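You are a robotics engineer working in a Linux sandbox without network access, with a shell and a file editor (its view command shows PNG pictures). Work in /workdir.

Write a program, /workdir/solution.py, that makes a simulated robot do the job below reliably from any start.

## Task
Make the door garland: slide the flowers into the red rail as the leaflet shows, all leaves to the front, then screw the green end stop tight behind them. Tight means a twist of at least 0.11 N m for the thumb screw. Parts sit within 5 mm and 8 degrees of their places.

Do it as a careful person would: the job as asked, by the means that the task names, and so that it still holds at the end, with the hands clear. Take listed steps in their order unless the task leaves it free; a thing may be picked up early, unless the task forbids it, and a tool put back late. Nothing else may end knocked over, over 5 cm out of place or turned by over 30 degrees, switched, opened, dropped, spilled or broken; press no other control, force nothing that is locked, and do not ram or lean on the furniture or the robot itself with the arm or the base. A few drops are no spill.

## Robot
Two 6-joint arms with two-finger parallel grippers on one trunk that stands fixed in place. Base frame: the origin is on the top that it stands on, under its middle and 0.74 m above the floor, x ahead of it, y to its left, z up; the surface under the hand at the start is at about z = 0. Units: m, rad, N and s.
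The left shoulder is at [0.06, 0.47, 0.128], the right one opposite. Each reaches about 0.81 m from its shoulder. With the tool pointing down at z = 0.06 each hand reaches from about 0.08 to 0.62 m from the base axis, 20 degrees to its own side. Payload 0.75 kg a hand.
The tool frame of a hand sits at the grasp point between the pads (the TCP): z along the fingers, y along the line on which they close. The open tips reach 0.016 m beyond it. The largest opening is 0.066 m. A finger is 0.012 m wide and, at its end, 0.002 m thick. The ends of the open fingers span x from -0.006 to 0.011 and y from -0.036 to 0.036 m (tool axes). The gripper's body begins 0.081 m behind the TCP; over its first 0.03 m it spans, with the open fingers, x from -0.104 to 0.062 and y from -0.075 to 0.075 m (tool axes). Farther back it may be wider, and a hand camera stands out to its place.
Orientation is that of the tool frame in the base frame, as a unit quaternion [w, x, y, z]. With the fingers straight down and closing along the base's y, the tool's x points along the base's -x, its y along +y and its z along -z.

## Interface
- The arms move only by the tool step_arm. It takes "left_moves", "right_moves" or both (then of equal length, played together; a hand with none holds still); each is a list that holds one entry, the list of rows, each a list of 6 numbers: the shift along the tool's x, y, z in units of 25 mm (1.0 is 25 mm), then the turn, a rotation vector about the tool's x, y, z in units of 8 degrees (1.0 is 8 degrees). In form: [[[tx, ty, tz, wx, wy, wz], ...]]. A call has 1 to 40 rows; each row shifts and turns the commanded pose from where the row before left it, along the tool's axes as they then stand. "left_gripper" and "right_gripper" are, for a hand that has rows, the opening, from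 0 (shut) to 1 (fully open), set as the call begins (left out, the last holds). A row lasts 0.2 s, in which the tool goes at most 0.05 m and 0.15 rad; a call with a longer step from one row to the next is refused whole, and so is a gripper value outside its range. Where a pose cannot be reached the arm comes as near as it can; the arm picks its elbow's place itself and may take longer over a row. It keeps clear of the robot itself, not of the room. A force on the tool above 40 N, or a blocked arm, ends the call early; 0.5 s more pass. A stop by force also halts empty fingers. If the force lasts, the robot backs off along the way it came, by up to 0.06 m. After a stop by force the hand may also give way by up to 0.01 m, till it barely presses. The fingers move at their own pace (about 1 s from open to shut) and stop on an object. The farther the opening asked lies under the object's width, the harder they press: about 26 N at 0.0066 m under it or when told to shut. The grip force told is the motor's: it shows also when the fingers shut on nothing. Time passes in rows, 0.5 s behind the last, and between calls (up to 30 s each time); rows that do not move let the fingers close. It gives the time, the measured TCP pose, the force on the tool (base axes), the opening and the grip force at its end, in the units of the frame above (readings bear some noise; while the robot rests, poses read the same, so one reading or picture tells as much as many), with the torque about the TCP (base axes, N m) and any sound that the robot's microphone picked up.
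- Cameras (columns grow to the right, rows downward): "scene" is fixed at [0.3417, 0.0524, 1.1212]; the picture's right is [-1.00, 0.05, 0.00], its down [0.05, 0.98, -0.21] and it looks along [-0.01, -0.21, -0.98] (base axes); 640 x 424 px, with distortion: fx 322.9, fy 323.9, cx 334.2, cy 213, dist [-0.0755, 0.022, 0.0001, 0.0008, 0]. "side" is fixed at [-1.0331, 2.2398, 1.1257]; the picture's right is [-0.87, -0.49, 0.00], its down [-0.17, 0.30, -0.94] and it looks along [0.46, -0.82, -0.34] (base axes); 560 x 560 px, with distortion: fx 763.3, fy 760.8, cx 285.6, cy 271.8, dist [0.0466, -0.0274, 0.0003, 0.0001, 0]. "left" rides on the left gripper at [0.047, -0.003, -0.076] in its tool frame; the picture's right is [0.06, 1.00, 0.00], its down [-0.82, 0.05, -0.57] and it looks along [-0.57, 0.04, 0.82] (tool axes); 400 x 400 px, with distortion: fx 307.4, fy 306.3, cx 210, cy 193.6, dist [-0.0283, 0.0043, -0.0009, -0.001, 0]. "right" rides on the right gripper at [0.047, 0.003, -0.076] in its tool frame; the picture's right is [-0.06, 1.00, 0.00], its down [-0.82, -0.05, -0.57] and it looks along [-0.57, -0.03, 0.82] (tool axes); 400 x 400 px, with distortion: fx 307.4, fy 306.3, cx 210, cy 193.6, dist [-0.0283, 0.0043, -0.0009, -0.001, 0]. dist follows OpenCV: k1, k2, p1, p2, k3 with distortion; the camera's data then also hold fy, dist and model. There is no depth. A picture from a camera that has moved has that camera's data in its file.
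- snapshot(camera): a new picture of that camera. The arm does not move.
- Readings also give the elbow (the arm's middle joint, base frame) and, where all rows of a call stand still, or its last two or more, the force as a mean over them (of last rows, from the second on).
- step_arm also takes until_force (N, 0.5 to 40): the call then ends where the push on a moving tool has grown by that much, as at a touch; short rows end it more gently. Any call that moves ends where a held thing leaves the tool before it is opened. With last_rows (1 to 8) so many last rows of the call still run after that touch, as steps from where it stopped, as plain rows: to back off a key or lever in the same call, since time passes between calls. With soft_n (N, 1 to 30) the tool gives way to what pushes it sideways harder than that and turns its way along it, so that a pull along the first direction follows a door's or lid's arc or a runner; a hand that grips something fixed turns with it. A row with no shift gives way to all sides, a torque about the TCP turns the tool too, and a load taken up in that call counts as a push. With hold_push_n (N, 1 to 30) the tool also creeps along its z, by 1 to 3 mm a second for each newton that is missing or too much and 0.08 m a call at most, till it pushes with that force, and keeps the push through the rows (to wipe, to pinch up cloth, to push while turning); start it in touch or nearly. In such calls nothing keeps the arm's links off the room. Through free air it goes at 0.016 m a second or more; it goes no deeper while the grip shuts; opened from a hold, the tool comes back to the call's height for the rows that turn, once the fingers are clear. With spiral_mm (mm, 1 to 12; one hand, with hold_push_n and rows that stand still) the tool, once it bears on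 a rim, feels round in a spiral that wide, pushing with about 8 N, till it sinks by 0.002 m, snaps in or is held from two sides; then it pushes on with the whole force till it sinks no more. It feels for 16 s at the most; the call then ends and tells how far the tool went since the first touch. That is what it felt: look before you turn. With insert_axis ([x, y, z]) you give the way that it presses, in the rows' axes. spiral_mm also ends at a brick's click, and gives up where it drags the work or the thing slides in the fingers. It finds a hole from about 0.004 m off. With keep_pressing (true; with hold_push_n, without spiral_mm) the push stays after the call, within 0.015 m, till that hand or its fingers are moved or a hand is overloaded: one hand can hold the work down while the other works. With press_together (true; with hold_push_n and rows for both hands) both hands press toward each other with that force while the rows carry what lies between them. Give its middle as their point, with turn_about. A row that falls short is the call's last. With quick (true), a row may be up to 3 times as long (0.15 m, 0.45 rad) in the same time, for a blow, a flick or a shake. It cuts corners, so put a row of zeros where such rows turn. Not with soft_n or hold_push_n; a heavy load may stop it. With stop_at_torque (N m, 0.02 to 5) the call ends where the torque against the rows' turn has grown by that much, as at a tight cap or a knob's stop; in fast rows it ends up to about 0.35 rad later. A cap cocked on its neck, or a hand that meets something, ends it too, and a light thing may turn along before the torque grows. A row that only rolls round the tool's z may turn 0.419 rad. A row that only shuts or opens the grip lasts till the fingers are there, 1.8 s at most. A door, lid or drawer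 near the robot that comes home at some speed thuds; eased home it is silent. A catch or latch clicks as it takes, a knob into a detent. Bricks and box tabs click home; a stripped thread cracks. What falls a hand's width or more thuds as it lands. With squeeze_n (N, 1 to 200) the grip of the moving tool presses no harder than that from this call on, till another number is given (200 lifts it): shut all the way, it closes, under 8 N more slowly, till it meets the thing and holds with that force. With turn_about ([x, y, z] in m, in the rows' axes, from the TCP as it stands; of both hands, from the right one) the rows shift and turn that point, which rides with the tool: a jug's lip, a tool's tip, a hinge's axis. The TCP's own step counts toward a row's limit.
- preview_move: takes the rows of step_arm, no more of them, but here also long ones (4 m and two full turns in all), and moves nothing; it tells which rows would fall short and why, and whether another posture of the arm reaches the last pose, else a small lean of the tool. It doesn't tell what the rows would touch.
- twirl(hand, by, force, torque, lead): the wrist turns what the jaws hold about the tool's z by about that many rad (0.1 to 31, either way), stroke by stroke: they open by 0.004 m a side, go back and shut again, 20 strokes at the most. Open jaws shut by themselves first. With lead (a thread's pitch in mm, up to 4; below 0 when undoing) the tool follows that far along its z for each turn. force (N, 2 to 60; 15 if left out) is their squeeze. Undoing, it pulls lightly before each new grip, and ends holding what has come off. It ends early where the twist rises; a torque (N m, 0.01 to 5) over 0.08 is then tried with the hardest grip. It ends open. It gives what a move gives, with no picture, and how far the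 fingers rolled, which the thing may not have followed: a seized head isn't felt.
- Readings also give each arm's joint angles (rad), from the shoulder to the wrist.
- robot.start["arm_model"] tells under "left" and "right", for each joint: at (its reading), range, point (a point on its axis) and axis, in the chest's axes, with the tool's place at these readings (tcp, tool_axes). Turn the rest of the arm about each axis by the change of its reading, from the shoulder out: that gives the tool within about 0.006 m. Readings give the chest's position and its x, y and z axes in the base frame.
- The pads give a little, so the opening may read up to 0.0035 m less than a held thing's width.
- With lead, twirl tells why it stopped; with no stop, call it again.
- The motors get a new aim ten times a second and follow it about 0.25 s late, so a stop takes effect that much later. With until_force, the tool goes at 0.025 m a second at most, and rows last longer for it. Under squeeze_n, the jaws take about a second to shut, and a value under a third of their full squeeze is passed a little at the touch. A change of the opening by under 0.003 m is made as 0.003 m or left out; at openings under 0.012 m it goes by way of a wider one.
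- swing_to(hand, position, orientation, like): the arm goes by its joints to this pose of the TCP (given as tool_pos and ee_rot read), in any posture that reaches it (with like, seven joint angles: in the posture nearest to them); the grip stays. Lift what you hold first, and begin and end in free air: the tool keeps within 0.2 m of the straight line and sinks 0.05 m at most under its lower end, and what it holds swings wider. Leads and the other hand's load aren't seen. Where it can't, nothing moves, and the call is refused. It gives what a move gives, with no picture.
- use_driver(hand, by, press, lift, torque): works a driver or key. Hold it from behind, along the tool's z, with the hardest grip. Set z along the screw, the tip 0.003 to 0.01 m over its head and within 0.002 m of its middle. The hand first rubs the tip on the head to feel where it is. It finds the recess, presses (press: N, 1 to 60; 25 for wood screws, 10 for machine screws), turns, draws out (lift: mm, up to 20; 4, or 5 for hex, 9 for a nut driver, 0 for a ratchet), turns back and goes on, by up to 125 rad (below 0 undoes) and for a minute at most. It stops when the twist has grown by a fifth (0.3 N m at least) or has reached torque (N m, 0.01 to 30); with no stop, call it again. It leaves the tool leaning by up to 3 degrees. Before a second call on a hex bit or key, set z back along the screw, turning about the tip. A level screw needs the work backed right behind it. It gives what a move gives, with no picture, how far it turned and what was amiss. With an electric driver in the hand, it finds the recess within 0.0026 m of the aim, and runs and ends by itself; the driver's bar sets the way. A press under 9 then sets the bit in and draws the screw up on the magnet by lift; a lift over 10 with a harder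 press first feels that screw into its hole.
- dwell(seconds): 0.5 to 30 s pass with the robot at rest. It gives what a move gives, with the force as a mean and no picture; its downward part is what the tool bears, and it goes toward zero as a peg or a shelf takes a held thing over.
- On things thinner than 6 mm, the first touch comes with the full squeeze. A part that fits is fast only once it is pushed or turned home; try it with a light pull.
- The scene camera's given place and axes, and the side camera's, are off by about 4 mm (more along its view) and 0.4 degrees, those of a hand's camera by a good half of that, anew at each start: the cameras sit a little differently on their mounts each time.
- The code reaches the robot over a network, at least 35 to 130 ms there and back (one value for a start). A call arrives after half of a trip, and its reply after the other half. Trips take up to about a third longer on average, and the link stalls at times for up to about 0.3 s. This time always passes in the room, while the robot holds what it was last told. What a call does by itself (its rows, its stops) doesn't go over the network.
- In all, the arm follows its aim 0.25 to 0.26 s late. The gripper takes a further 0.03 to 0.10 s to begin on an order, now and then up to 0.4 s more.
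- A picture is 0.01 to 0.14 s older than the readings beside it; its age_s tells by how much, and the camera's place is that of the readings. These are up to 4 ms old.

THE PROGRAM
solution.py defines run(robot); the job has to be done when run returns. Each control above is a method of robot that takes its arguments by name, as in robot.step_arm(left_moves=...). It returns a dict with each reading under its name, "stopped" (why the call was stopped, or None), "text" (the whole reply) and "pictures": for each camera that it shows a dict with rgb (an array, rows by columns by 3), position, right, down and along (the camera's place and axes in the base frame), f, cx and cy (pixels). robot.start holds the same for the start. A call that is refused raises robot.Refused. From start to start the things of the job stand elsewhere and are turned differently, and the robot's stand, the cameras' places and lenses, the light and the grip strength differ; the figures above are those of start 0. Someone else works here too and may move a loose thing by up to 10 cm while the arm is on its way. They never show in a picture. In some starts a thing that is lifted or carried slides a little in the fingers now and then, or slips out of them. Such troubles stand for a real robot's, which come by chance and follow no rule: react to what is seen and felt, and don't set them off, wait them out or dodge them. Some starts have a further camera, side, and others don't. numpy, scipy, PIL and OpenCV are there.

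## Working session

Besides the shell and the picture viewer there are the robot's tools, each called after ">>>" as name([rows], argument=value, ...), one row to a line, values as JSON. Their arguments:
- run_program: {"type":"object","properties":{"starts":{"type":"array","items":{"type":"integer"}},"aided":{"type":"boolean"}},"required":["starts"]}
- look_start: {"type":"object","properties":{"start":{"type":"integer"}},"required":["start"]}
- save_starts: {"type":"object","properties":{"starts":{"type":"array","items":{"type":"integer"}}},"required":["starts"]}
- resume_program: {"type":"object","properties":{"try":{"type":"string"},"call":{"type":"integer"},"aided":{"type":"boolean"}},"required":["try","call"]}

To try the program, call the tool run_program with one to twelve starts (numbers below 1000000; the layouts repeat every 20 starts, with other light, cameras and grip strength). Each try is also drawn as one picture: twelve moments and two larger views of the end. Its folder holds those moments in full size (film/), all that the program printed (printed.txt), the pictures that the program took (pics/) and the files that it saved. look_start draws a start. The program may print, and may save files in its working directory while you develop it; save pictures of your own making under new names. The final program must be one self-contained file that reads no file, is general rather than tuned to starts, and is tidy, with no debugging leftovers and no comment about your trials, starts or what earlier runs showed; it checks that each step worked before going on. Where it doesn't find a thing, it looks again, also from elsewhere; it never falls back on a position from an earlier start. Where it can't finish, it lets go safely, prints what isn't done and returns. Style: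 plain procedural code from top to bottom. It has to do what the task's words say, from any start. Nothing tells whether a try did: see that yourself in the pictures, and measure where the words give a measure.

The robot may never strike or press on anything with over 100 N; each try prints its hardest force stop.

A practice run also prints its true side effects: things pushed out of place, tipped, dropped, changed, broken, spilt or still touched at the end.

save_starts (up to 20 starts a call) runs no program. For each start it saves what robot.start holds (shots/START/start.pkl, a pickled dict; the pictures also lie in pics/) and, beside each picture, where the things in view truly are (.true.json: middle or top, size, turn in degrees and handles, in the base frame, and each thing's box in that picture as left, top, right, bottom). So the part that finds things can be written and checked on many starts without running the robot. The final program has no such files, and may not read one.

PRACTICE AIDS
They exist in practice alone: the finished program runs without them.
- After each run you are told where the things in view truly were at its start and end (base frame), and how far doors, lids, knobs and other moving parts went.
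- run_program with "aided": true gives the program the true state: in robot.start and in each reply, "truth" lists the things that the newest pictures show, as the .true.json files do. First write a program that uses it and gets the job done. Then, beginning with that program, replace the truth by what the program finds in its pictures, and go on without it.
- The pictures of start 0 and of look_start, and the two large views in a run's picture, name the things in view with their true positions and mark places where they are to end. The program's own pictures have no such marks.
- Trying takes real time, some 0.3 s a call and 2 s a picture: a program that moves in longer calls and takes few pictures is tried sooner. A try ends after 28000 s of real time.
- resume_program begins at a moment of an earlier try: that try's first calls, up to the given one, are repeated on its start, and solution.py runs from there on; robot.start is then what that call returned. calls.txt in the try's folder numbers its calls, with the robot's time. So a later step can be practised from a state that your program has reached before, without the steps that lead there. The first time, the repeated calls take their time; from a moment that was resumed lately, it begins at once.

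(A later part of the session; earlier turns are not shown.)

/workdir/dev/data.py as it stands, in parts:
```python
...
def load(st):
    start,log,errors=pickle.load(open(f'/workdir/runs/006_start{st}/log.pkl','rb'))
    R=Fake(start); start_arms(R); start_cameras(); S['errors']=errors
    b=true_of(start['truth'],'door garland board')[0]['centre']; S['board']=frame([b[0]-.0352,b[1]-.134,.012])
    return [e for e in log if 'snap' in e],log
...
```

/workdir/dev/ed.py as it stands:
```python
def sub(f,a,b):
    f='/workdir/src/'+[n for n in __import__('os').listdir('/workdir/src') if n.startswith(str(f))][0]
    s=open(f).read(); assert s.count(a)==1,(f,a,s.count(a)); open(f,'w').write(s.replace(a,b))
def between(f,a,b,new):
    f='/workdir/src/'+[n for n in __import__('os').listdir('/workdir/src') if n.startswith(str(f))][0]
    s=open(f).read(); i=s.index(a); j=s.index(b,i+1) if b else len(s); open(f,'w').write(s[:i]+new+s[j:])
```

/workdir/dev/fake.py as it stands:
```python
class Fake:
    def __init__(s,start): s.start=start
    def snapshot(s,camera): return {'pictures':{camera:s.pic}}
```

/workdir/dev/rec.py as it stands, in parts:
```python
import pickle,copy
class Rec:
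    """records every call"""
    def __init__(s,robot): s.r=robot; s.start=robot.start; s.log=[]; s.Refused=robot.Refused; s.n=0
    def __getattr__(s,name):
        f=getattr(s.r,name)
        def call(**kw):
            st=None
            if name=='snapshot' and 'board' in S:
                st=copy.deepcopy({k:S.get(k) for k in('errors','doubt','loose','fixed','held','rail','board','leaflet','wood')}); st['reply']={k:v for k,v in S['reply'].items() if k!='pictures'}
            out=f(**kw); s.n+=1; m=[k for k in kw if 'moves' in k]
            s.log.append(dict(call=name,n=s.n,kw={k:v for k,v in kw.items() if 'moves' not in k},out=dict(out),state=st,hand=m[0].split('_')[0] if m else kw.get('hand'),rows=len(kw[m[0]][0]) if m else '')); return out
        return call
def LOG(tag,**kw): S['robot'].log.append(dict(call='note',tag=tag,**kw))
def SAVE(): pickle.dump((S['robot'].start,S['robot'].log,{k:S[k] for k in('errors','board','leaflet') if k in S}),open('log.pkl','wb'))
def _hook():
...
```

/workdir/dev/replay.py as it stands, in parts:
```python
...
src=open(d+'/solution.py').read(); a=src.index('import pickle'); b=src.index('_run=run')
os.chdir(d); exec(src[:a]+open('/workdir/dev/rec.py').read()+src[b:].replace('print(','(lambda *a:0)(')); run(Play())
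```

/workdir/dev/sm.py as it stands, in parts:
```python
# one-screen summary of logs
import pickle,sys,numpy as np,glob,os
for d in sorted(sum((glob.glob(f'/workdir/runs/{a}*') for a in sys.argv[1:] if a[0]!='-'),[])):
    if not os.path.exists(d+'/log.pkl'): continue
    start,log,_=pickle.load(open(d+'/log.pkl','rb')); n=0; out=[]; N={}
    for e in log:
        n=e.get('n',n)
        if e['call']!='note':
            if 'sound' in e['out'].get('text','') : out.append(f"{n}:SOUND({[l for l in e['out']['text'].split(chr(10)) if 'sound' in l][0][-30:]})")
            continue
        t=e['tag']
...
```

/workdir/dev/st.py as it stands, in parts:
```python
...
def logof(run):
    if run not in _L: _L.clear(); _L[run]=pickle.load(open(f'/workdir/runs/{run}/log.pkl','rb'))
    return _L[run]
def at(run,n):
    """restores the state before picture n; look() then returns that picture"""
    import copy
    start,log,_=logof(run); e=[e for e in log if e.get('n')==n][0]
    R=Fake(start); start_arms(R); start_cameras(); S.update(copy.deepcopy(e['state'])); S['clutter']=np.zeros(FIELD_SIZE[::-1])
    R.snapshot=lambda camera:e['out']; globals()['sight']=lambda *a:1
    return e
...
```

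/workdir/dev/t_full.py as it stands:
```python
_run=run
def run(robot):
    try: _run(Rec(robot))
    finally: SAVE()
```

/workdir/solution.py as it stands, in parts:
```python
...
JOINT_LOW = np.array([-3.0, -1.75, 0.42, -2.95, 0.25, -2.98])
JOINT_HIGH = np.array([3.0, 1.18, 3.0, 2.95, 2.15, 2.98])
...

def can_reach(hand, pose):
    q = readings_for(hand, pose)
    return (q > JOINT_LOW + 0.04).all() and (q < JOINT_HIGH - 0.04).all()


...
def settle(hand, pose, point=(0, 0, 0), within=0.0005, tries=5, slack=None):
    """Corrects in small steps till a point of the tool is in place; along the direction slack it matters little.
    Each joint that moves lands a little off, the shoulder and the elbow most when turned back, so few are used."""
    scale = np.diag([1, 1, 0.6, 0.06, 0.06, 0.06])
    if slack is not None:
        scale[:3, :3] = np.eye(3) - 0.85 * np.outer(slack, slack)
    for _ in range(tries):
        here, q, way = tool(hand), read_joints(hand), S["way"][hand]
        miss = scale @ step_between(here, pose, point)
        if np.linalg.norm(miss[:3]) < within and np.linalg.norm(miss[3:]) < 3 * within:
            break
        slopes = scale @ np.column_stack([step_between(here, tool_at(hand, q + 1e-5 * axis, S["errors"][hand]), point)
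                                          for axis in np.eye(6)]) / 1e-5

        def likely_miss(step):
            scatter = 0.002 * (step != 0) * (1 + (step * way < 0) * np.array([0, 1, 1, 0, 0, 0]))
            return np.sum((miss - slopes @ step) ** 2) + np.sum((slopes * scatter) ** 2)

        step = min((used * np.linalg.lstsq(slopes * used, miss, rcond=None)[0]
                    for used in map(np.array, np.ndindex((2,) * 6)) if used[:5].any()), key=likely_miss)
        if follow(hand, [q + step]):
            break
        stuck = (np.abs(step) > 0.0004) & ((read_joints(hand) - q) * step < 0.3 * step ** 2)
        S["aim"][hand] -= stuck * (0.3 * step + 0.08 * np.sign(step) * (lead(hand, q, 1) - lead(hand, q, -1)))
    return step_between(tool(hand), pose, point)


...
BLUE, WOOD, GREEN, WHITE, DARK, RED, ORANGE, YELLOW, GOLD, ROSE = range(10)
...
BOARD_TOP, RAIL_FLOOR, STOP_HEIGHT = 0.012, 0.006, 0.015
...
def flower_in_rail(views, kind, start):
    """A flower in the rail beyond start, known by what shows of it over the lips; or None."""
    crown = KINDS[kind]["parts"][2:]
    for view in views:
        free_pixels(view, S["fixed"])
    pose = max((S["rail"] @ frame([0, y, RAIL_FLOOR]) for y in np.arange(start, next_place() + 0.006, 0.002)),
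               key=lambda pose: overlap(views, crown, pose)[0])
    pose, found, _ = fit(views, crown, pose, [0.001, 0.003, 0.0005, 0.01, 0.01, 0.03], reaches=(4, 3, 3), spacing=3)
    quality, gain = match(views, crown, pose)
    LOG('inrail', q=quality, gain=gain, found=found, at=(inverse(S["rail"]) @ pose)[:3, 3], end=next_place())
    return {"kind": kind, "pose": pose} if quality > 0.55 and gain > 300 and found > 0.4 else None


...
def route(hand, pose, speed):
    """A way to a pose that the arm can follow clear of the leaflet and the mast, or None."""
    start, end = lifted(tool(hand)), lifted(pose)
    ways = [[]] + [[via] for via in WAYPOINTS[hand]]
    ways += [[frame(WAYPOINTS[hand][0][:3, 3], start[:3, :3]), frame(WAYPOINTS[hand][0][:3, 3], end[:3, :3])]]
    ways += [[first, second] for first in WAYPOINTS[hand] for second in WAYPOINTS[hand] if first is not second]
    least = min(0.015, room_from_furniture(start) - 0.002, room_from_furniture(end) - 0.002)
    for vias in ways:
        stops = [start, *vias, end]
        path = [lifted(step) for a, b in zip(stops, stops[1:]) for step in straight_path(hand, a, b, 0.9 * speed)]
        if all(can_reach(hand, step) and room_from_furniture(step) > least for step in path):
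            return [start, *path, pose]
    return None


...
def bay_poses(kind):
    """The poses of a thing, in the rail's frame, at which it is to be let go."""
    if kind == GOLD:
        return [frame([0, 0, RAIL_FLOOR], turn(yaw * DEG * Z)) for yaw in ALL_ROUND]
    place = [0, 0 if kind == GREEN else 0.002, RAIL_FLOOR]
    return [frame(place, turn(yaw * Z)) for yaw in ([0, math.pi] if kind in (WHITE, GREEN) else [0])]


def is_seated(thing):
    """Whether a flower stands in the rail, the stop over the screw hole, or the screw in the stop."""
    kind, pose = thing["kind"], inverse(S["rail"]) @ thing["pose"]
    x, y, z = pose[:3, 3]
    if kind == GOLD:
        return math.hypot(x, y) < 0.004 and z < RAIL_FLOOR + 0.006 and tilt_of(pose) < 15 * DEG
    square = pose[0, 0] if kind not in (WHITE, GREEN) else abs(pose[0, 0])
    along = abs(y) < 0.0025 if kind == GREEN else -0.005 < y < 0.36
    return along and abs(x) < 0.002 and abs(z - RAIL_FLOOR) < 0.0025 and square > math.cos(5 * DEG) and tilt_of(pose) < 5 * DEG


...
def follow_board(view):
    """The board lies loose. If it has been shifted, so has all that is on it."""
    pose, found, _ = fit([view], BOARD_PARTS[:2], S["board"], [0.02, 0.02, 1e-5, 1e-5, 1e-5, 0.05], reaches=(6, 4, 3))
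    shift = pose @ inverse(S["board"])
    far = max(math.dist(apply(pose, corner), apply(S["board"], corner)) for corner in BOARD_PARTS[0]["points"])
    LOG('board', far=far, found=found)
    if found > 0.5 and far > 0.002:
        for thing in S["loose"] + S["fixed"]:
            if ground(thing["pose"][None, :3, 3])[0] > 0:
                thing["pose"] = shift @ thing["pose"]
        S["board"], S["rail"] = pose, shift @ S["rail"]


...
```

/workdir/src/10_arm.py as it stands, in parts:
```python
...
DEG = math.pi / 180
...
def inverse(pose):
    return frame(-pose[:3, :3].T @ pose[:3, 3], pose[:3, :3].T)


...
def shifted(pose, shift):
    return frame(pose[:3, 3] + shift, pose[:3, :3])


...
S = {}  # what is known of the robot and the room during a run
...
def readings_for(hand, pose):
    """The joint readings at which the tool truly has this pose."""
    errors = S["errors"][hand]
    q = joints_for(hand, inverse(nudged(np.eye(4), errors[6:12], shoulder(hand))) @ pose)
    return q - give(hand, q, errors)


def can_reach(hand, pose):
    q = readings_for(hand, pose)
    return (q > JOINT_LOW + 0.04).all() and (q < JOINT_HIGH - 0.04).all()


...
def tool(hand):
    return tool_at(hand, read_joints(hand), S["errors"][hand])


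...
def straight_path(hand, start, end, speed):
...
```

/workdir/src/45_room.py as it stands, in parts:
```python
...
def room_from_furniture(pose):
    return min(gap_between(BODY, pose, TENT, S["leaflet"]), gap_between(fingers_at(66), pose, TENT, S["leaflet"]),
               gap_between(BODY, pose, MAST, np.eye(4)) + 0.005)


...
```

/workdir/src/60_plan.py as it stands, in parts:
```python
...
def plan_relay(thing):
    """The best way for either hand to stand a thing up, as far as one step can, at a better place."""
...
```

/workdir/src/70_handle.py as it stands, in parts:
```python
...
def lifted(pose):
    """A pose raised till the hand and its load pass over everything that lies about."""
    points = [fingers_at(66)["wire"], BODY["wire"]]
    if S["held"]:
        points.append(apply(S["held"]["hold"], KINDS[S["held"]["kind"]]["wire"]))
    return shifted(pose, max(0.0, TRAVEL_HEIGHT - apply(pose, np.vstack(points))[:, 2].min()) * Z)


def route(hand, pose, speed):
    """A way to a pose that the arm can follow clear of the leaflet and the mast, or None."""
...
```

```bash
cd /workdir && cat > dev/p3.py <<'E'
exec(open('/workdir/dev/st.py').read())
e=at('013_start26',449); start,log,_=logof('013_start26')
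S['reply']=[x for x in log if x.get('n')==445-1][0]['out']
thing=min(S['loose'],key=lambda t:np.linalg.norm(t['pose'][:3,3]-[.543,.266,0]))
plan=plan_relay(thing); print(plan['hand'],plan['goal'][:3,3],plan['grasp']['pitch']/DEG)
S['reply']=[x for x in log if x.get('n')==459][0]['out']
hold=inverse(plan['grasp']['pose']); S['held']=dict(kind=thing['kind'],hold=hold)
pose=shifted(plan['goal']@inverse(hold),.025*Z); hand='left'
print(readings_for(hand,tool(hand)),readings_for(hand,pose), route(hand,pose,.14) is not None)
a,b=lifted(tool(hand)),lifted(pose)
for s in straight_path(hand,a,b,.126): s=lifted(s); print(s[:3,3],readings_for(hand,s),can_reach(hand,s),round(room_from_furniture(s),3))
E
python dev/p3.py
```

```text
left [0.16 0.   0.  ] 5.0
[-0.391  0.6    1.282 -0.047  1.146 -2.82 ] [-1.368  0.451  1.503  0.005  1.072  2.934] True
[0.534 0.263 0.108] [-0.402  0.536  1.197 -0.045  1.295 -2.732] True 0.03
[0.528 0.259 0.109] [-0.414  0.522  1.22  -0.045  1.286 -2.64 ] True 0.03
[0.523 0.255 0.109] [-0.426  0.508  1.242 -0.044  1.277 -2.548] True 0.03
[0.517 0.251 0.109] [-0.438  0.495  1.264 -0.044  1.268 -2.457] True 0.03
[0.511 0.247 0.109] [-0.451  0.483  1.285 -0.043  1.26  -2.365] True 0.03
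[0.505 0.242 0.109] [-0.463  0.47   1.304 -0.043  1.253 -2.274] True 0.03
[0.499 0.238 0.109] [-0.476  0.458  1.324 -0.042  1.245 -2.183] True 0.027
[0.493 0.234 0.109] [-0.489  0.447  1.342 -0.041  1.239 -2.092] True 0.028
[0.487 0.23  0.109] [-0.502  0.436  1.359 -0.041  1.232 -2.001] True 0.03
[0.481 0.226 0.109] [-0.516  0.425  1.376 -0.04   1.226 -1.911] True 0.03
[0.476 0.222 0.109] [-0.529  0.415  1.392 -0.04   1.221 -1.821] True 0.03
[0.47  0.218 0.11 ] [-0.543  0.405  1.407 -0.039  1.215 -1.73 ] True 0.03
[0.464 0.214 0.11 ] [-0.557  0.395  1.422 -0.038  1.21  -1.64 ] True 0.03
[0.458 0.21  0.11 ] [-0.571  0.386  1.436 -0.038  1.205 -1.551] True 0.03
[0.452 0.206 0.11 ] [-0.585  0.377  1.449 -0.037  1.201 -1.461] True 0.03
[0.446 0.202 0.11 ] [-0.6    0.368  1.462 -0.036  1.197 -1.372] True 0.03
[0.44  0.198 0.11 ] [-0.614  0.36   1.474 -0.036  1.193 -1.283] True 0.03
[0.434 0.194 0.111] [-0.629  0.352  1.485 -0.035  1.189 -1.194] True 0.03
[0.429 0.19  0.111] [-0.644  0.345  1.496 -0.034  1.185 -1.105] True 0.03
[0.423 0.186 0.111] [-0.659  0.338  1.507 -0.033  1.182 -1.016] True 0.03
[0.417 0.182 0.111] [-0.674  0.331  1.516 -0.033  1.179 -0.927] True 0.03
[0.411 0.178 0.111] [-0.689  0.324  1.526 -0.032  1.176 -0.839] True 0.03
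[0.405 0.174 0.111] [-0.704  0.318  1.534 -0.031  1.174 -0.751] True 0.03
[0.399 0.17  0.111] [-0.72   0.313  1.542 -0.03   1.171 -0.663] True 0.03
[0.393 0.165 0.112] [-0.736  0.307  1.55  -0.029  1.169 -0.575] True 0.03
[0.387 0.161 0.112] [-0.751  0.302  1.557 -0.028  1.167 -0.487] True 0.03
[0.382 0.157 0.112] [-0.767  0.298  1.563 -0.028  1.165 -0.399] True 0.03
[0.376 0.153 0.112] [-0.783  0.293  1.569 -0.027  1.163 -0.311] True 0.03
[0.37  0.149 0.112] [-0.799  0.29   1.575 -0.026  1.161 -0.224] True 0.03
[0.364 0.145 0.112] [-0.815  0.286  1.58  -0.025  1.16  -0.136] True 0.03
[0.358 0.141 0.112] [-0.831  0.283  1.584 -0.024  1.158 -0.049] True 0.03
[0.352 0.137 0.112] [-0.848  0.28   1.588 -0.023  1.157  0.039] True 0.03
[0.346 0.133 0.112] [-0.864  0.278  1.591 -0.022  1.156  0.126] True 0.03
[0.34  0.129 0.112] [-0.88   0.276  1.594 -0.021  1.155  0.213] True 0.03
[0.335 0.125 0.112] [-0.897  0.274  1.597 -0.021  1.154  0.3  ] True 0.03
[0.329 0.121 0.112] [-0.913  0.273  1.598 -0.02   1.154  0.387] True 0.03
[0.323 0.117 0.112] [-0.93   0.272  1.6   -0.019  1.153  0.474] True 0.03
[0.317 0.113 0.112] [-0.946  0.272  1.601 -0.018  1.153  0.561] True 0.03
[0.311 0.109 0.112] [-0.963  0.272  1.601 -0.017  1.153  0.648] True 0.03
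[0.305 0.105 0.112] [-0.979  0.272  1.6   -0.016  1.153  0.735] True 0.03
[0.299 0.101 0.112] [-0.996  0.273  1.599 -0.015  1.153  0.823] True 0.03
[0.293 0.097 0.112] [-1.012  0.274  1.598 -0.014  1.154  0.91 ] True 0.03
[0.288 0.093 0.111] [-1.029  0.275  1.596 -0.013  1.154  0.997] True 0.03
[0.282 0.089 0.111] [-1.045  0.277  1.593 -0.012  1.155  1.084] True 0.03
[0.276 0.084 0.111] [-1.061  0.279  1.59  -0.011  1.156  1.171] True 0.03
[0.27  0.08  0.111] [-1.078  0.281  1.587 -0.011  1.157  1.258] True 0.03
[0.264 0.076 0.111] [-1.094  0.284  1.583 -0.01   1.158  1.346] True 0.03
[0.258 0.072 0.111] [-1.11   0.287  1.578 -0.009  1.16   1.433] True 0.03
[0.252 0.068 0.111] [-1.126  0.291  1.573 -0.008  1.161  1.521] True 0.03
[0.246 0.064 0.111] [-1.142  0.295  1.567 -0.007  1.163  1.608] True 0.03
[0.241 0.06  0.11 ] [-1.158  0.299  1.561 -0.006  1.165  1.696] True 0.03
[0.235 0.056 0.11 ] [-1.174  0.304  1.555 -0.005  1.167  1.784] True 0.03
[0.229 0.052 0.11 ] [-1.19   0.309  1.547 -0.005  1.169  1.872] True 0.03
[0.223 0.048 0.11 ] [-1.205  0.315  1.539 -0.004  1.171  1.96 ] True 0.03
[0.217 0.044 0.11 ] [-1.221  0.32   1.531 -0.003  1.174  2.048] True 0.03
[0.211 0.04  0.11 ] [-1.236  0.327  1.522 -0.002  1.177  2.136] True 0.03
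[0.205 0.036 0.109] [-1.251  0.333  1.513 -0.001  1.18   2.224] True 0.03
[0.199 0.032 0.109] [-1.266  0.34   1.502 -0.001  1.183  2.313] True 0.03
[0.194 0.028 0.109] [-1.281  0.347  1.492  0.     1.187  2.402] True 0.03
[0.188 0.024 0.109] [-1.296  0.355  1.48   0.001  1.191  2.491] True 0.03
[0.182 0.02  0.109] [-1.311  0.362  1.468  0.002  1.195  2.58 ] True 0.03
[0.176 0.016 0.109] [-1.325  0.371  1.456  0.002  1.199  2.669] True 0.03
[0.17  0.012 0.109] [-1.34   0.379  1.443  0.003  1.204  2.758] True 0.03
[0.164 0.008 0.108] [-1.354  0.388  1.429  0.004  1.209  2.848] True 0.03
[0.158 0.003 0.108] [-1.368  0.398  1.414  0.004  1.214  2.938] True 0.03
```

```bash
cd /workdir && python - <<'E'
exec(open('dev/ed.py').read())
sub(10,'''def can_reach(hand, pose):
    q = readings_for(hand, pose)
    return (q > JOINT_LOW + 0.04).all() and (q < JOINT_HIGH - 0.04).all()''','''def can_reach(hand, pose, margin=0.04):
    q = readings_for(hand, pose)
    return (q > JOINT_LOW + margin).all() and (q < JOINT_HIGH - margin).all()''')
sub(70,'if all(can_reach(hand, step) and','if all(can_reach(hand, step, -0.02) and')
sub(10,'''    scale = np.diag([1, 1, 0.6, 0.06, 0.06, 0.06])
    if slack is not None:
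        scale[:3, :3] = np.eye(3) - 0.85 * np.outer(slack, slack)
''','''    scale, turned_back = np.diag([1, 1, 0.6, 0.06, 0.06, 0.06]), np.array([0, 1, 1, 0, 0, 0])
    if slack is not None:
        scale[:3, :3] = np.eye(3) - 0.85 * np.outer(slack, slack)
        scale[3:, 3:], turned_back = 0.04 * np.eye(3), 4 * turned_back
''')
sub(10,"(1 + (step * way < 0) * np.array([0, 1, 1, 0, 0, 0]))","(1 + (step * way < 0) * turned_back)")
sub(50,"quality > 0.55 and gain > 300 and found > 0.4","quality > 0.5 and gain > 170 and found > 0.35")
sub(80,"if found > 0.5 and far > 0.002:","if found > 0.5 and far > 0.004:")
sub(80,"along = abs(y) < 0.0025 if","along = abs(y) < 0.0035 if")
sub(80,"place = [0, 0 if kind == GREEN else 0.002, RAIL_FLOOR]","place = [0, -0.0005 if kind == GREEN else 0.002, RAIL_FLOOR]")
# stream log to disk
s=open('dev/rec.py').read()
s=s.replace("s.log=[];","s.log=Stream(robot.start);")
s=s.replace("class Rec:",'''class Stream:
    def __init__(s,start): s.f=open('log.pkl','wb'); pickle.dump('stream',s.f); pickle.dump(start,s.f); s.last=None
    def append(s,e):
        if s.last is not None: pickle.dump(s.last,s.f)
        s.last=e
    def __getitem__(s,i): return s.last
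class Rec:''')
s=s.replace("def SAVE(): pickle.dump((S['robot'].start,S['robot'].log,{k:S[k] for k in('errors','board','leaflet') if k in S}),open('log.pkl','wb'))","def SAVE(): S['robot'].log.append(None); S['robot'].log.f.close()")
open('dev/rec.py','w').write(s)
open('dev/rd.py','w').write('''import pickle
def readlog(path):
    f=open(path,'rb'); a=pickle.load(f)
    if a!='stream': return a
    start=pickle.load(f); log=[]
    while True:
        try: log.append(pickle.load(f))
        except Exception: return start,log,{}
''')
import re
for n in ('sm','lv','st','tr'):
    s=open(f'dev/{n}.py').read()
    s=re.sub(r"pickle\.load\(open\((.*?),'rb'\)\)",r"readlog(\1)",s)
    open(f'dev/{n}.py','w').write("exec(open('/workdir/dev/rd.py').read())\n"+s)
E
grep -n readlog dev/*.py | cut -c1-150; cat src/*.py dev/rec.py dev/t_full.py > solution.py; python -c "import solution"; python dev/sm.py 013_start26; free -m; cat dev/table.txt | head -60
```

```text
dev/lv.py:4:start,log,X=readlog(f'/workdir/runs/{sys.argv[1]}/log.pkl'); mode=sys.argv[2]; A=[int(a) for a in sys.argv[3:]]
dev/rd.py:2:def readlog(path):
dev/sm.py:6:    start,log,_=readlog(d+'/log.pkl'); n=0; out=[]; N={}
dev/st.py:7:    if run not in _L: _L.clear(); _L[run]=readlog(f'/workdir/runs/{run}/log.pkl')
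dev/tr.py:4:start,log,_=readlog(f'/workdir/runs/{sys.argv[1]}/log.pkl'); a,b=map(int,sys.argv[2:4]); last={}
013_start26 782 31:rO 81:rW 126:rail q0.58 f0.68 g271 128:rail q0.65 f0.57 g289 160:rY 207:rW 250:rail q0.76 f0.61 g397 251:lR> 278:rR 327:lW> 353:rW 401:rYb25 446:lWb5> 459:!!the left hand has no way to its place 497:rW 551:rO 592:rG 622:rSt89b-90> 646:board2.3 646:rSt90b-50 670:touch[-0.8,-1.8,-4.4] 678:board2.3
               total        used        free      shared  buff/cache   available
Mem:            3984         416        3429          13         366        3568
Swap:              0           0           0
    (BLUE, 0.6, -0.53, -0.01, 5.5, 0.032, 0.021, 0.27),
    (BLUE, 0.8, -0.51, -0.01, 5.6, 0.034, 0.021, 0.23),
    (WOOD, 0.6, 0.23, 0.00, 5.8, 0.035, 0.015, 0.24),
    (WOOD, 0.8, 0.26, 0.00, 5.6, 0.025, 0.015, 0.29),
    (GREEN, 0.3, -0.26, 0.40, 4.5, 0.082, 0.159, 0.36),
    (GREEN, 0.4, -0.06, 0.44, 5.1, 0.028, 0.062, 0.25),
    (GREEN, 0.5, 0.02, 0.38, 5.5, 0.048, 0.084, 0.26),
    (GREEN, 0.7, 0.04, 0.61, 5.1, 0.026, 0.061, 0.25),
    (WHITE, 0.9, 0.04, 0.01, 6.0, 0.024, 0.015, 0.34),
    (WHITE, 0.4, 0.08, 0.03, 5.3, 0.029, 0.019, 0.34),
    (DARK, 0.6, -0.03, -0.04, 4.4, 0.054, 0.024, 0.30),
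    (DARK, 0.8, 0.05, -0.01, 4.4, 0.050, 0.022, 0.36),
    (RED, 0.2, 0.07, -0.39, 4.4, 0.099, 0.056, 0.40),
    (RED, 0.4, 0.15, -0.14, 5.5, 0.035, 0.040, 0.27),
    (RED, 0.4, 0.26, -0.25, 5.2, 0.038, 0.037, 0.33),
    (RED, 0.5, 0.36, -0.35, 5.0, 0.036, 0.037, 0.31),
    (RED, 0.6, 0.44, -0.43, 4.8, 0.038, 0.040, 0.37),
    (ORANGE, 0.8, 0.62, -0.22, 4.9, 0.039, 0.033, 0.26),
    (ORANGE, 0.6, 0.64, -0.31, 4.4, 0.040, 0.048, 0.30),
    (YELLOW, 1.0, 0.52, 0.16, 5.0, 0.031, 0.036, 0.34),
    (GOLD, 0.3, 0.04, 0.05, 6.6, 0.050, 0.040, 0.16),
    (GOLD, 0.2, 0.13, 0.19, 5.0, 0.118, 0.063, 0.23),
    (GOLD, 0.3, 0.22, 0.17, 6.4, 0.061, 0.034, 0.18),
    (GOLD, 0.4, 0.36, 0.15, 6.1, 0.031, 0.029, 0.21),
    (GOLD, 0.8, 0.40, 0.13, 5.7, 0.026, 0.018, 0.25),
    (ROSE, 0.6, 0.49, -0.51, 3.5, 0.083, 0.071, 0.32),
    (ROSE, 0.8, 0.64, -0.66, 4.1, 0.043, 0.043, 0.31),
```

>>> run_program(starts=[0,1,2,3,4,5], aided=true)

```text
start 0: the program ran to its end; ended at 1173 s after 691 calls; force stops 0; side effects: none; picture: runs/014_start0/film.png
truly, at the start (base frame, m): marigold slider middle [0.176, -0.293, 0.017], turned -148.0 degrees; jasmine slider middle [0.506, 0.307, 0.014], turned 132.0 degrees; marigold slider middle [0.422, 0.042, 0.029], turned -90.0 degrees; jasmine slider middle [0.443, -0.117, 0.028], turned -91.0 degrees; rose slider middle [0.422, 0.182, 0.029], turned -90.0 degrees; jasmine slider middle [0.247, -0.039, 0.028], turned -91.0 degrees; marigold slider middle [0.457, -0.415, 0.017], turned -7.0 degrees; jasmine slider middle [0.462, 0.1, 0.028], turned -55.0 degrees; marigold slider middle [0.38, -0.126, 0.029], turned -1.0 degrees; end stop middle [0.263, -0.298, 0.02], turned -82.0 degrees; thumb screw middle [0.34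, -0.278, 0.025], turned 151.0 degrees; garland rail middle [0.324, 0.012, 0.019], turned -90.0 degrees; door garland board middle [0.353, -0.028, 0.017], turned -90.0 degrees; door garland leaflet middle [0.609, -0.003, 0.133], turned -90.0 degrees; silk kerchief middle [0.362, 0.459, 0.026], its own corners [[0.254, 0.44, 0.064], [0.275, 0.555, 0.0], [0.502, 0.421, 0.001], [0.413, 0.335, 0.036]], 27% lying open
truly, at the end (base frame, m): marigold slider middle [0.284, 0.183, 0.035], turned -90.0 degrees; jasmine slider middle [0.317, -0.08, 0.034], turned -89.0 degrees; marigold slider middle [0.284, -0.043, 0.035], turned -90.0 degrees; jasmine slider middle [0.317, 0.07, 0.034], turned 90.0 degrees; rose slider middle [0.285, 0.033, 0.035], turned -90.0 degrees; jasmine slider middle [0.317, 0.145, 0.034], turned 90.0 degrees; marigold slider middle [0.284, 0.108, 0.035], turned -90.0 degrees; jasmine slider middle [0.317, -0.005, 0.034], turned 90.0 degrees; marigold slider middle [0.284, -0.118, 0.035], turned -91.0 degrees; end stop middle [0.317, -0.161, 0.025], turned 90.0 degrees; thumb screw middle [0.317, -0.161, 0.039], turned 79.0 degrees; silk kerchief middle [0.362, 0.459, 0.026], its own corners [[0.254, 0.44, 0.064], [0.275, 0.555, 0.0], [0.502, 0.421, 0.001], [0.413, 0.335, 0.036]], 27% lying open; red tape gun middle [0.361, 0.663, 0.029], turned 2.0 degrees; door garland board middle [0.353, -0.027, 0.017], turned -90.0 degrees; garland rail middle [0.324, 0.013, 0.019], turned -90.0 degrees

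start 1: the program ran to its end; ended at 1368 s after 783 calls; force stops 0; side effects: none; picture: runs/014_start1/film.png
truly, at the start (base frame, m): marigold slider middle [0.326, -0.414, 0.01], turned 87.0 degrees; jasmine slider middle [0.383, 0.246, 0.028], turned -42.0 degrees; marigold slider middle [0.422, 0.042, 0.029], turned -90.0 degrees; jasmine slider middle [0.448, -0.394, 0.016], turned 162.0 degrees; rose slider middle [0.542, 0.244, 0.017], turned 132.0 degrees; jasmine slider middle [0.507, -0.3, 0.016], turned 51.0 degrees; marigold slider middle [0.268, -0.096, 0.029], turned -179.0 degrees; jasmine slider middle [0.387, 0.117, 0.028], turned 63.0 degrees; marigold slider middle [0.442, -0.216, 0.029], turned 6.0 degrees; end stop middle [0.263, -0.298, 0.02], turned -82.0 degrees; thumb screw middle [0.333, -0.308, 0.04], turned 90.0 degrees; garland rail middle [0.324, 0.012, 0.019], turned -90.0 degrees; door garland board middle [0.353, -0.028, 0.017], turned -90.0 degrees; door garland leaflet middle [0.598, -0.028, 0.133], turned -90.0 degrees
truly, at the end (base frame, m): marigold slider middle [0.286, -0.119, 0.035], turned -90.0 degrees; jasmine slider middle [0.319, -0.081, 0.034], turned -90.0 degrees; marigold slider middle [0.287, -0.043, 0.035], turned -90.0 degrees; jasmine slider middle [0.319, 0.145, 0.034], turned 90.0 degrees; rose slider middle [0.287, 0.032, 0.035], turned -90.0 degrees; jasmine slider middle [0.319, 0.07, 0.034], turned -90.0 degrees; marigold slider middle [0.286, 0.108, 0.035], turned -90.0 degrees; jasmine slider middle [0.319, -0.005, 0.034], turned 90.0 degrees; marigold slider middle [0.286, 0.183, 0.035], turned -90.0 degrees; end stop middle [0.319, -0.162, 0.025], turned 90.0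 degrees; thumb screw middle [0.319, -0.161, 0.039], turned 59.0 degrees; silk kerchief middle [0.362, 0.459, 0.026], its own corners [[0.254, 0.44, 0.064], [0.275, 0.555, 0.0], [0.502, 0.421, 0.001], [0.413, 0.335, 0.036]], 27% lying open; red tape gun middle [0.361, 0.663, 0.029], turned 2.0 degrees; garland rail middle [0.325, 0.013, 0.019], turned -90.0 degrees; door garland board middle [0.353, -0.027, 0.017], turned -90.0 degrees

start 2: the program ran to its end; ended at 1728 s after 920 calls; force stops 1, the hardest at 40 N; side effects: none; picture: runs/014_start2/film.png
truly, at the start (base frame, m): marigold slider middle [0.414, -0.278, 0.029], turned 129.0 degrees; jasmine slider middle [0.428, 0.286, 0.028], turned 37.0 degrees; marigold slider middle [0.436, 0.002, 0.029], turned 25.0 degrees; jasmine slider middle [0.271, -0.382, 0.014], turned 139.0 degrees; rose slider middle [0.575, 0.252, 0.017], turned 104.0 degrees; jasmine slider middle [0.39, 0.118, 0.028], turned 173.0 degrees; marigold slider middle [0.252, -0.133, 0.029], turned -165.0 degrees; jasmine slider middle [0.365, 0.242, 0.028], turned -9.0 degrees; marigold slider middle [0.414, -0.163, 0.029], turned 35.0 degrees; end stop middle [0.263, -0.298, 0.02], turned -82.0 degrees; thumb screw middle [0.318, -0.28, 0.025], turned 164.0 degrees; garland rail middle [0.324, 0.012, 0.019], turned -90.0 degrees; door garland board middle [0.353, -0.028, 0.017], turned -90.0 degrees; door garland leaflet middle [0.611, -0.053, 0.133], turned -90.0 degrees; silk kerchief middle [0.362, 0.459, 0.026], its own corners [[0.254, 0.44, 0.064], [0.275, 0.555, 0.0], [0.502, 0.421, 0.001], [0.413, 0.335, 0.036]], 27% lying open
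truly, at the end (base frame, m): marigold slider middle [0.286, 0.184, 0.035], turned -90.0 degrees; jasmine slider middle [0.318, -0.004, 0.034], turned -89.0 degrees; marigold slider middle [0.285, -0.043, 0.035], turned -88.0 degrees; jasmine slider middle [0.27, -0.381, 0.014], turned 139.0 degrees; rose slider middle [0.285, 0.033, 0.035], turned -90.0 degrees; jasmine slider middle [0.318, 0.146, 0.034], turned -90.0 degrees; marigold slider middle [0.285, 0.108, 0.035], turned -90.0 degrees; jasmine slider middle [0.318, 0.071, 0.034], turned -90.0 degrees; marigold slider middle [0.414, -0.162, 0.029], turned 35.0 degrees; end stop middle [0.263, -0.297, 0.02], turned -82.0 degrees; thumb screw middle [0.317, -0.281, 0.024], turned -106.0 degrees; silk kerchief middle [0.362, 0.459, 0.026], its own corners [[0.254, 0.44, 0.064], [0.275, 0.555, 0.0], [0.502, 0.421, 0.001], [0.413, 0.335, 0.036]], 27% lying open; red tape gun middle [0.361, 0.663, 0.029], turned 2.0 degrees; garland rail middle [0.324, 0.013, 0.019], turned -90.0 degrees; door garland board middle [0.353, -0.027, 0.017], turned -90.0 degrees
Setback: the right arm was stopped: out of reach
Setback: the right arm was stopped: out of reach
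Setback: the right arm was stopped: out of reach
Setback: the right arm was stopped: out of reach
Setback: the right arm was stopped: out of reach
Setback: the right arm was stopped: out of reach
Setback: the right arm was stopped: out of reach
Setback: the right arm was stopped: out of reach
Setback: the right arm was stopped: out of reach
Setback: the right arm was stopped: out of reach
Setback: the right arm was stopped: out of reach
Setback: the right arm was stopped: out of reach
Setback: the right arm was stopped: out of reach
Setback: the right arm was stopped: out of reach
Not done: jasmine, orange marigold, end stop, thumb screw

start 3: the program ran to its end; ended at 2186 s after 1195 calls; force stops 0; side effects: none; picture: runs/014_start3/film.png
truly, at the start (base frame, m): marigold slider middle [0.195, -0.328, 0.017], turned 172.0 degrees; jasmine slider middle [0.348, 0.245, 0.028], turned -114.0 degrees; marigold slider middle [0.539, -0.3, 0.017], turned 45.0 degrees; jasmine slider middle [0.198, -0.189, 0.014], turned 54.0 degrees; rose slider middle [0.422, 0.182, 0.029], turned -90.0 degrees; jasmine slider middle [0.435, 0.264, 0.028], turned 45.0 degrees; marigold slider middle [0.375, -0.417, 0.017], turned -68.0 degrees; jasmine slider middle [0.396, 0.109, 0.028], turned -132.0 degrees; marigold slider middle [0.418, -0.083, 0.029], turned -74.0 degrees; end stop middle [0.263, -0.298, 0.02], turned -82.0 degrees; thumb screw middle [0.309, -0.313, 0.024], turned 176.0 degrees; silk kerchief middle [0.363, 0.459, 0.026], its own corners [[0.255, 0.44, 0.064], [0.275, 0.555, 0.0], [0.503, 0.421, 0.001], [0.413, 0.335, 0.036]], 27% lying open; red tape gun middle [0.362, 0.663, 0.029], turned 2.0 degrees; door garland board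 middle [0.353, -0.028, 0.017], turned -90.0 degrees; garland rail middle [0.324, 0.012, 0.019], turned -90.0 degrees
truly, at the end (base frame, m): marigold slider middle [0.285, 0.182, 0.035], turned -90.0 degrees; jasmine slider middle [0.317, 0.069, 0.034], turned 90.0 degrees; marigold slider middle [0.285, -0.044, 0.035], turned -90.0 degrees; jasmine slider middle [0.318, -0.081, 0.034], turned 90.0 degrees; rose slider middle [0.285, 0.032, 0.035], turned -90.0 degrees; jasmine slider middle [0.317, -0.006, 0.034], turned 90.0 degrees; marigold slider middle [0.285, 0.107, 0.035], turned -90.0 degrees; jasmine slider middle [0.318, 0.145, 0.034], turned 90.0 degrees; marigold slider middle [0.285, -0.119, 0.035], turned -90.0 degrees; end stop middle [0.317, -0.162, 0.025], turned -90.0 degrees; thumb screw middle [0.317, -0.162, 0.039], turned 78.0 degrees; silk kerchief middle [0.363, 0.459, 0.026], its own corners [[0.255, 0.44, 0.064], [0.275, 0.555, 0.0], [0.503, 0.421, 0.001], [0.413, 0.335, 0.036]], 27% lying open; garland rail middle [0.324, 0.012, 0.019], turned -90.0 degrees; red tape gun middle [0.362, 0.663, 0.029], turned 2.0 degrees
Setback: the right arm was stopped: out of reach
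Setback: the right arm was stopped: out of reach
Setback: the right arm was stopped: out of reach
Setback: the right arm was stopped: out of reach
Setback: the right arm was stopped: out of reach
Setback: the right arm was stopped: out of reach
Setback: the right arm was stopped: out of reach
Setback: the right arm was stopped: out of reach
Setback: the right arm was stopped: out of reach
Setback: the right arm was stopped: out of reach
Setback: the right arm was stopped: out of reach
Setback: the right arm was stopped: out of reach

start 4: the program ran to its end; ended at 1344 s after 818 calls; force stops 0; side effects: none; picture: runs/014_start4/film.png
truly, at the start (base frame, m): marigold slider middle [0.454, -0.039, 0.029], turned 16.0 degrees; jasmine slider middle [0.443, 0.289, 0.028], turned -32.0 degrees; marigold slider middle [0.398, 0.086, 0.029], turned 171.0 degrees; jasmine slider middle [0.508, -0.324, 0.014], turned 48.0 degrees; rose slider middle [0.43, 0.189, 0.029], turned -80.0 degrees; jasmine slider middle [0.247, -0.029, 0.028], turned 153.0 degrees; marigold slider middle [0.422, -0.238, 0.029], turned -90.0 degrees; jasmine slider middle [0.531, 0.315, 0.016], turned 6.0 degrees; marigold slider middle [0.222, -0.16, 0.029], turned -4.0 degrees; end stop middle [0.286, -0.286, 0.02], turned -100.0 degrees; thumb screw middle [0.333, -0.308, 0.04], turned 90.0 degrees; garland rail middle [0.324, 0.012, 0.019], turned -90.0 degrees; door garland board middle [0.353, -0.028, 0.017], turned -90.0 degrees; door garland leaflet middle [0.621, -0.045, 0.133], turned -93.0 degrees; silk kerchief middle [0.363, 0.459, 0.026], its own corners [[0.255, 0.44, 0.064], [0.275, 0.555, 0.0], [0.503, 0.421, 0.001], [0.413, 0.335, 0.036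]], 27% lying open
truly, at the end (base frame, m): marigold slider middle [0.287, -0.118, 0.035], turned -90.0 degrees; jasmine slider middle [0.319, 0.07, 0.034], turned -90.0 degrees; marigold slider middle [0.287, -0.043, 0.035], turned -90.0 degrees; jasmine slider middle [0.319, -0.08, 0.034], turned -90.0 degrees; rose slider middle [0.287, 0.033, 0.035], turned -90.0 degrees; jasmine slider middle [0.318, 0.145, 0.034], turned 90.0 degrees; marigold slider middle [0.286, 0.108, 0.035], turned -90.0 degrees; jasmine slider middle [0.319, -0.005, 0.034], turned -90.0 degrees; marigold slider middle [0.285, 0.183, 0.035], turned -90.0 degrees; end stop middle [0.32, -0.162, 0.025], turned -90.0 degrees; thumb screw middle [0.32, -0.161, 0.039], turned 16.0 degrees; silk kerchief middle [0.363, 0.459, 0.026], its own corners [[0.255, 0.44, 0.064], [0.275, 0.555, 0.0], [0.503, 0.421, 0.001], [0.413, 0.335, 0.036]], 27% lying open; garland rail middle [0.325, 0.013, 0.019], turned -90.0 degrees
Setback: a thing is no longer where it was

start 5: the program ran to its end; ended at 1223 s after 699 calls; force stops 0; side effects: none; picture: runs/014_start5/film.png
truly, at the start (base frame, m): marigold slider middle [0.498, -0.286, 0.018], turned -91.0 degrees; jasmine slider middle [0.376, 0.298, 0.028], turned 112.0 degrees; marigold slider middle [0.422, 0.042, 0.029], turned -90.0 degrees; jasmine slider middle [0.442, -0.385, 0.016], turned 8.0 degrees; rose slider middle [0.422, 0.182, 0.029], turned -90.0 degrees; jasmine slider middle [0.45, -0.189, 0.028], turned 48.0 degrees; marigold slider middle [0.347, -0.402, 0.016], turned -35.0 degrees; jasmine slider middle [0.248, -0.03, 0.028], turned -145.0 degrees; marigold slider middle [0.422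, -0.098, 0.029], turned -90.0 degrees; end stop middle [0.245, -0.267, 0.02], turned 20.0 degrees; thumb screw middle [0.325, -0.276, 0.025], turned 68.0 degrees; garland rail middle [0.324, 0.012, 0.019], turned -90.0 degrees; door garland board middle [0.353, -0.028, 0.017], turned -90.0 degrees; door garland leaflet middle [0.616, -0.032, 0.133], turned -89.0 degrees
truly, at the end (base frame, m): marigold slider middle [0.285, -0.118, 0.035], turned -90.0 degrees; jasmine slider middle [0.318, -0.08, 0.034], turned -90.0 degrees; marigold slider middle [0.285, -0.043, 0.035], turned -90.0 degrees; jasmine slider middle [0.318, 0.146, 0.034], turned -90.0 degrees; rose slider middle [0.285, 0.033, 0.035], turned -90.0 degrees; jasmine slider middle [0.318, -0.005, 0.034], turned -90.0 degrees; marigold slider middle [0.285, 0.108, 0.035], turned -90.0 degrees; jasmine slider middle [0.318, 0.07, 0.034], turned 90.0 degrees; marigold slider middle [0.285, 0.183, 0.035], turned -90.0 degrees; end stop middle [0.318, -0.162, 0.025], turned -89.0 degrees; thumb screw middle [0.318, -0.161, 0.039], turned 83.0 degrees; silk kerchief middle [0.362, 0.459, 0.026], its own corners [[0.254, 0.44, 0.064], [0.275, 0.555, 0.0], [0.502, 0.421, 0.001], [0.413, 0.335, 0.036]], 27% lying open; red tape gun middle [0.361, 0.663, 0.029], turned 2.0 degrees; garland rail middle [0.324, 0.013, 0.019], turned -90.0 degrees; door garland board middle [0.353, -0.027, 0.017], turned -90.0 degrees
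```

```bash
cd /workdir && python dev/sm.py 014 | cut -c1-1500
```

```text
014_start0 691 31:rW> 52:rO 96:rW 129:rail q0.82 f0.43 g614 140:rail q0.49 f0.46 g213 142:rail q0.60 f0.41 g259 143:rY 187:rW 217:rail q0.84 f0.49 g631 229:rail q0.64 f0.46 g294 230:lR> 258:rRb-5 305:lW> 336:rW 376:rail q0.81 f0.41 g606 386:rail q0.77 f0.46 g380 387:rYb25 433:lWt76b-40> 457:rW 493:rail q0.82 f0.48 g609 504:rail q0.76 f0.40 g383 505:rO 537:rG 561:rSt90b-45 583:touch[-0.4,-0.3,-3.4]
014_start1 783 31:rY> 53:rO 101:rW 149:rail q0.57 f0.75 g251 150:rY 193:rWb10 242:rail q0.69 f0.61 g335 243:lRb30> 269:rR 311:rWb-30> 337:rW 386:rail q0.79 f0.63 g388 387:rYb25 434:lW> 457:rW 506:rail q0.74 f0.69 g378 507:rOt136b85> 516:rOt136b85> 526:rOt136b90> 535:rOt136b-100> 570:rO 608:rG 639:rSb-30 664:touch[-1.2,1.6,-6.0]
014_start2 920 31:rY> 52:rO 99:lW> 123:rW 171:rail q0.48 f0.41 g215 173:rail q0.62 f0.55 g276 174:rY 221:lW> 250:rW 293:rail q0.63 f0.55 g307 294:lR> 315:rR 358:lW> 386:rW 429:rail q0.76 f0.62 g391 430:rYb20 444:load0.88[-1,0,3,0,1,3] 473:rWt80b-40> 476:!!the right arm was stopped: out of reach 507:rWt78b-40> 510:!!the right arm was stopped: out of reach 541:rWt78b-40> 544:!!the right arm was stopped: out of reach 575:rWt78b-40> 578:!!the right arm was stopped: out of reach 609:rWt78b-40> 612:!!the right arm was stopped: out of reach 643:rWt78b-40> 646:!!the right arm was stopped: out of reach 677:rWt78b-40> 680:!!the right arm was stopped: out of reach 711:rWt78b25 713:!!the right arm was stopped: out of reach 744:rWt78b-40> 747:!!the right arm was stopped: out of reach 778:rWt78b25 780:!!the right arm was stopped: out of reach 811:rWt79b-40> 814:!!the right arm was stopped: out of reach 845:rWt78b-40> 848:!!the right arm was stopped: out of reach 879:rWt78b-40> 882:!!the right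 arm was stopped: out of reach 913:rWt78b-40> 916:!!the right arm was stopped: out of reach
014_start3 1195 31:rO 39:!!the right arm was stopped: out of reach 70:rO 75:!!the right arm was stopped: out of reach 106:rO 112:!!the right arm was stopped: out of reach 143:rO 149:!!the right arm was stopped: out of reach 180:rO 186:!!the right arm was stopped: out of reach 217:rO 223:!!the right arm was stopped: out of reach 254:rO 260:!!the right arm was stopped: out of reach 291:rO 297:!!the right arm was stopped: out of reach 328:rO 335:!!the right arm was stopped: out of reach 366:rO 373:!!the right arm was stopped: out of reach 404:rO 411:!!the right arm was stopped: out of reach 442:rO 447:!!the right arm was stopped: out of reach 478:rO 523:rWb30> 550:rW 597:rail q0.69 f0.78 g314 598:rY 644:lW> 669:rW 722:rail q0.75 f0.76 g369 723:lR> 743:rR 790:lW> 810:rW 858:rail q0.76 f0.59 g397 859:rYb15 902:rWt72b35> 913:load0.64[0,0,0,0,-1,-1] 921:rW 961:rail q0.82 f0.47 g643 972:rail q0.77 f0.54 g392 973:rOb5 1014:rG 1040:rSt89b90> 1059:rSt89b-50 1082:touch[-1.6,-1.0,-3.6]
014_start4 818 31:rW> 54:rO 96:rW 136:rail q0.62 f0.76 g296 137:rY 189:lW> 214:rW 249:rail q0.81 f0.49 g631 257:rail q0.70 f0.62 g366 258:lR> 284:rRb-5 322:lW> 348:rW 388:rail q0.83 f0.48 g629 396:rail q0.77 f0.48 g409 397:rYb25 440:rWt96b-60> 449:rWt89b-50> 468:rW 512:rail q0.78 f0.46 g418 513:rOb15 554:rGb25 556:!!a thing is no longer where it was 587:rG 609:rSb-30 633:touch[0.6,0.7,-4.7] 650:rSt18b-30 666:touch[-0.1,0.4,-0.6] 677:touch[-0.4,0.8,-0.2] 688:touch[0.3,-0.2,0.0] 699:touch[0.4,-0.6,-0.1] 707:touch[0.3,-0.1,-0.4] 718:touch[-1.2,0.3,-5.5]
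014_start5 699 31:rW> 53:rO 99:rW 140:rail q0.63 f0.64 g307 141:rYt7 150:rYt21b10 193:rW 240:lR> 270:rR 323:rW 360:rail q0.84 f0.46 g670 368:rail q0.75 f0.47 g436 369:rYb25 416:lW> 439:rW 483:rail q0.79 f0.47 g421 484:rOb25 508:board2.1 520:rG 542:rSt90b90> 562:rSt89b-50 587:touch[-0.0,0.6,-3.4]
```

```bash
cd /workdir && cat > dev/tx.py <<'E'
exec(open('/workdir/dev/rd.py').read())
import sys,numpy as np
start,log,_=readlog(f'/workdir/runs/{sys.argv[1]}/log.pkl')
for e in log:
    if e.get('n') in map(int,sys.argv[2:]):
        print(e['n'],e['call'],e['rows'],[l for l in e['out']['text'].split('\n') if not l.startswith(('left_','right_','chest','time'))],e['out']['right_joint angles'],e['out']['right_tool_pos'], np.round(e['mv']['a1'],3) if 'mv' in e else '')
E
python dev/lv.py 014_start2 text 473 479 | cut -c1-170; python dev/tx.py 014_start2 474 475 476 712 713; python dev/lv.py 014_start3 text 31 42 | cut -c1-170;  python dev/tx.py 014_start3 37 38 39 74 75
```

```text
473 snap scene
   # board {'far': 0.0011, 'found': 0.9005}
   # take {'hand': 'right', 'kind': 3, 'at': [0.265, -0.366, 0.012], 'tilt': 80, 'b': -40, 'w': 0.0285, 'to': [0.31, -0.39, 0.0]}
474 step r 40 gripper=1.0 [0.2508, -0.3891, 0.0937] 0.0657 0.0 [13.3, -0.3, -1.9]  
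475 step r 5 [0.2457, -0.4125, 0.0853] 0.0657 0.0 [-1.3, 2.5, 7.9]  
476 swin r  [0.2452, -0.4126, 0.0849] 0.0657 0.0 [1.4, 0.5, 2.0]  
   # SETBACK {'why': 'the right arm was stopped: out of reach'}
477 step r 3 gripper=1.0 [0.2452, -0.4126, 0.0849] 0.0657 0.1 [1.9, 0.6, 2.5]  
478 step r 5 [0.2364, -0.4259, 0.1059] 0.0657 0.0 [3.9, 1.7, -8.4]  
479 step r 38 [0.2164, -0.3638, 0.2604] 0.0657 0.0 [-5.9, -5.9, -6.3]  
474 step_arm 40 ["right joints allow a turn about the tool's z of: [1.571, -4.363]"] [-0.19, -0.656, 0.0, 2.765, 0.822, 0.913, 1.342] [0.2508, -0.3891, 0.0937] 
475 step_arm 5 ["right hand out of reach, approached as far as the arm can: row 4 (row 4: the arm would meet the robot's body; short by 0.029 m and 0.017 rad)", "right joints allow a turn about the tool's z of: [0.175, 0.0]"] [-0.424, -0.623, 0.0, 2.8, 0.867, 1.007, 1.37] [0.2457, -0.4125, 0.0853] 
476 swing_to  [] [-0.424, -0.623, 0.0, 2.8, 0.866, 1.007, 1.37] [0.2452, -0.4126, 0.0849] [-0.439 -0.5    2.848  0.964  0.901  1.192]
712 step_arm 21 ["right hand out of reach, approached as far as the arm can: row 20 (row 20: the arm would meet the robot's body; short by 0.02 m and 0.0 rad)", "right joints allow a turn about the tool's z of: [0.0, 0.0]"] [-0.735, -0.44, 0.0, 2.889, 1.101, 1.152, -2.361] [0.2478, -0.4205, 0.0787] 
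713 swing_to  [] [-0.738, -0.44, 0.0, 2.89, 1.103, 1.152, -2.361] [0.2477, -0.4206, 0.0785] [-0.738 -0.308  2.927  1.178  1.078 -2.528]
31 snap scene
   # board {'far': 0.0001, 'found': 0.8315}
   # take {'hand': 'right', 'kind': 6, 'at': [0.197, -0.347, 0.0], 'tilt': 0, 'b': 0, 'w': 0.031, 'to': [0.324, -0.146, 0.018]}
32 step r 23 gripper=1.0 [0.1885, -0.3574, 0.0771] 0.066 0.1 [-0.8, 1.5, 7.4]  
33 snap right
34 step r 3 gripper=0.773 [0.1929, -0.3599, 0.048] 0.051 0.1 [-0.4, 1.2, 6.4]  
35 step r 2 [0.1905, -0.3606, 0.0458] 0.051 0.1 [1.4, -0.3, 6.5]  
36 step r 2 [0.19, -0.3602, 0.0448] 0.051 0.1 [-1.0, -2.9, 7.3]  
37 step r 2 [0.1906, -0.3597, 0.0444] 0.051 0.0 [3.2, 0.9, 4.3]  
   # settle {'calls': 3, 'miss': [0.8, -0.1, -0.9, 0.4, -0.2, 0.0]}
38 step r 2 [0.1913, -0.3589, 0.0433] 0.051 0.0 [0.7, 0.2, 7.5]  
39 swin r  [0.1914, -0.3589, 0.0431] 0.051 0.0 [-0.9, -0.5, 3.3]  
   # SETBACK {'why': 'the right arm was stopped: out of reach'}
40 step r 3 gripper=0.955 [0.1914, -0.3589, 0.0431] 0.063 0.0 [1.1, -0.5, 4.3]  
41 step r 6 [0.1913, -0.3554, 0.0926] 0.063 0.1 [-0.2, 2.2, -9.6]  
42 step r 12 [0.1919, -0.3727, 0.2583] 0.063 0.0 [-7.6, -3.0, -8.8]  
37 step_arm 2 ["right joints allow a turn about the tool's z of: [0.873, -3.84]"] [0.667, -0.419, 0.0, 2.642, 0.037, 0.918, 0.819] [0.1906, -0.3597, 0.0444] [ 0.66  -0.421  2.635  0.036  0.921  0.812]
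38 step_arm 2 ["right hand out of reach, approached as far as the arm can: row 1 (row 1: the arm would meet the robot's body; short by 0.009 m and 0.0 rad)", "right joints allow a turn about the tool's z of: [0.0, -1.745]"] [0.668, -0.417, 0.0, 2.646, 0.037, 0.904, 0.82] [0.1913, -0.3589, 0.0433] 
39 swing_to  [] [0.668, -0.417, 0.0, 2.646, 0.037, 0.904, 0.82] [0.1914, -0.3589, 0.0431] [ 0.658 -0.389  2.663  0.041  0.865  0.809]
74 step_arm 3 ["right hand out of reach, approached as far as the arm can: row 2 (row 2: the arm would meet the robot's body; short by 0.007 m and 0.0 rad)", "right joints allow a turn about the tool's z of: [0.0, -1.745]"] [0.667, -0.414, 0.0, 2.644, 0.033, 0.908, 0.819] [0.1918, -0.3599, 0.0429] 
75 swing_to  [] [0.667, -0.414, 0.0, 2.644, 0.033, 0.908, 0.819] [0.1918, -0.3599, 0.0429] [ 0.658 -0.389  2.66   0.036  0.865  0.814]
```

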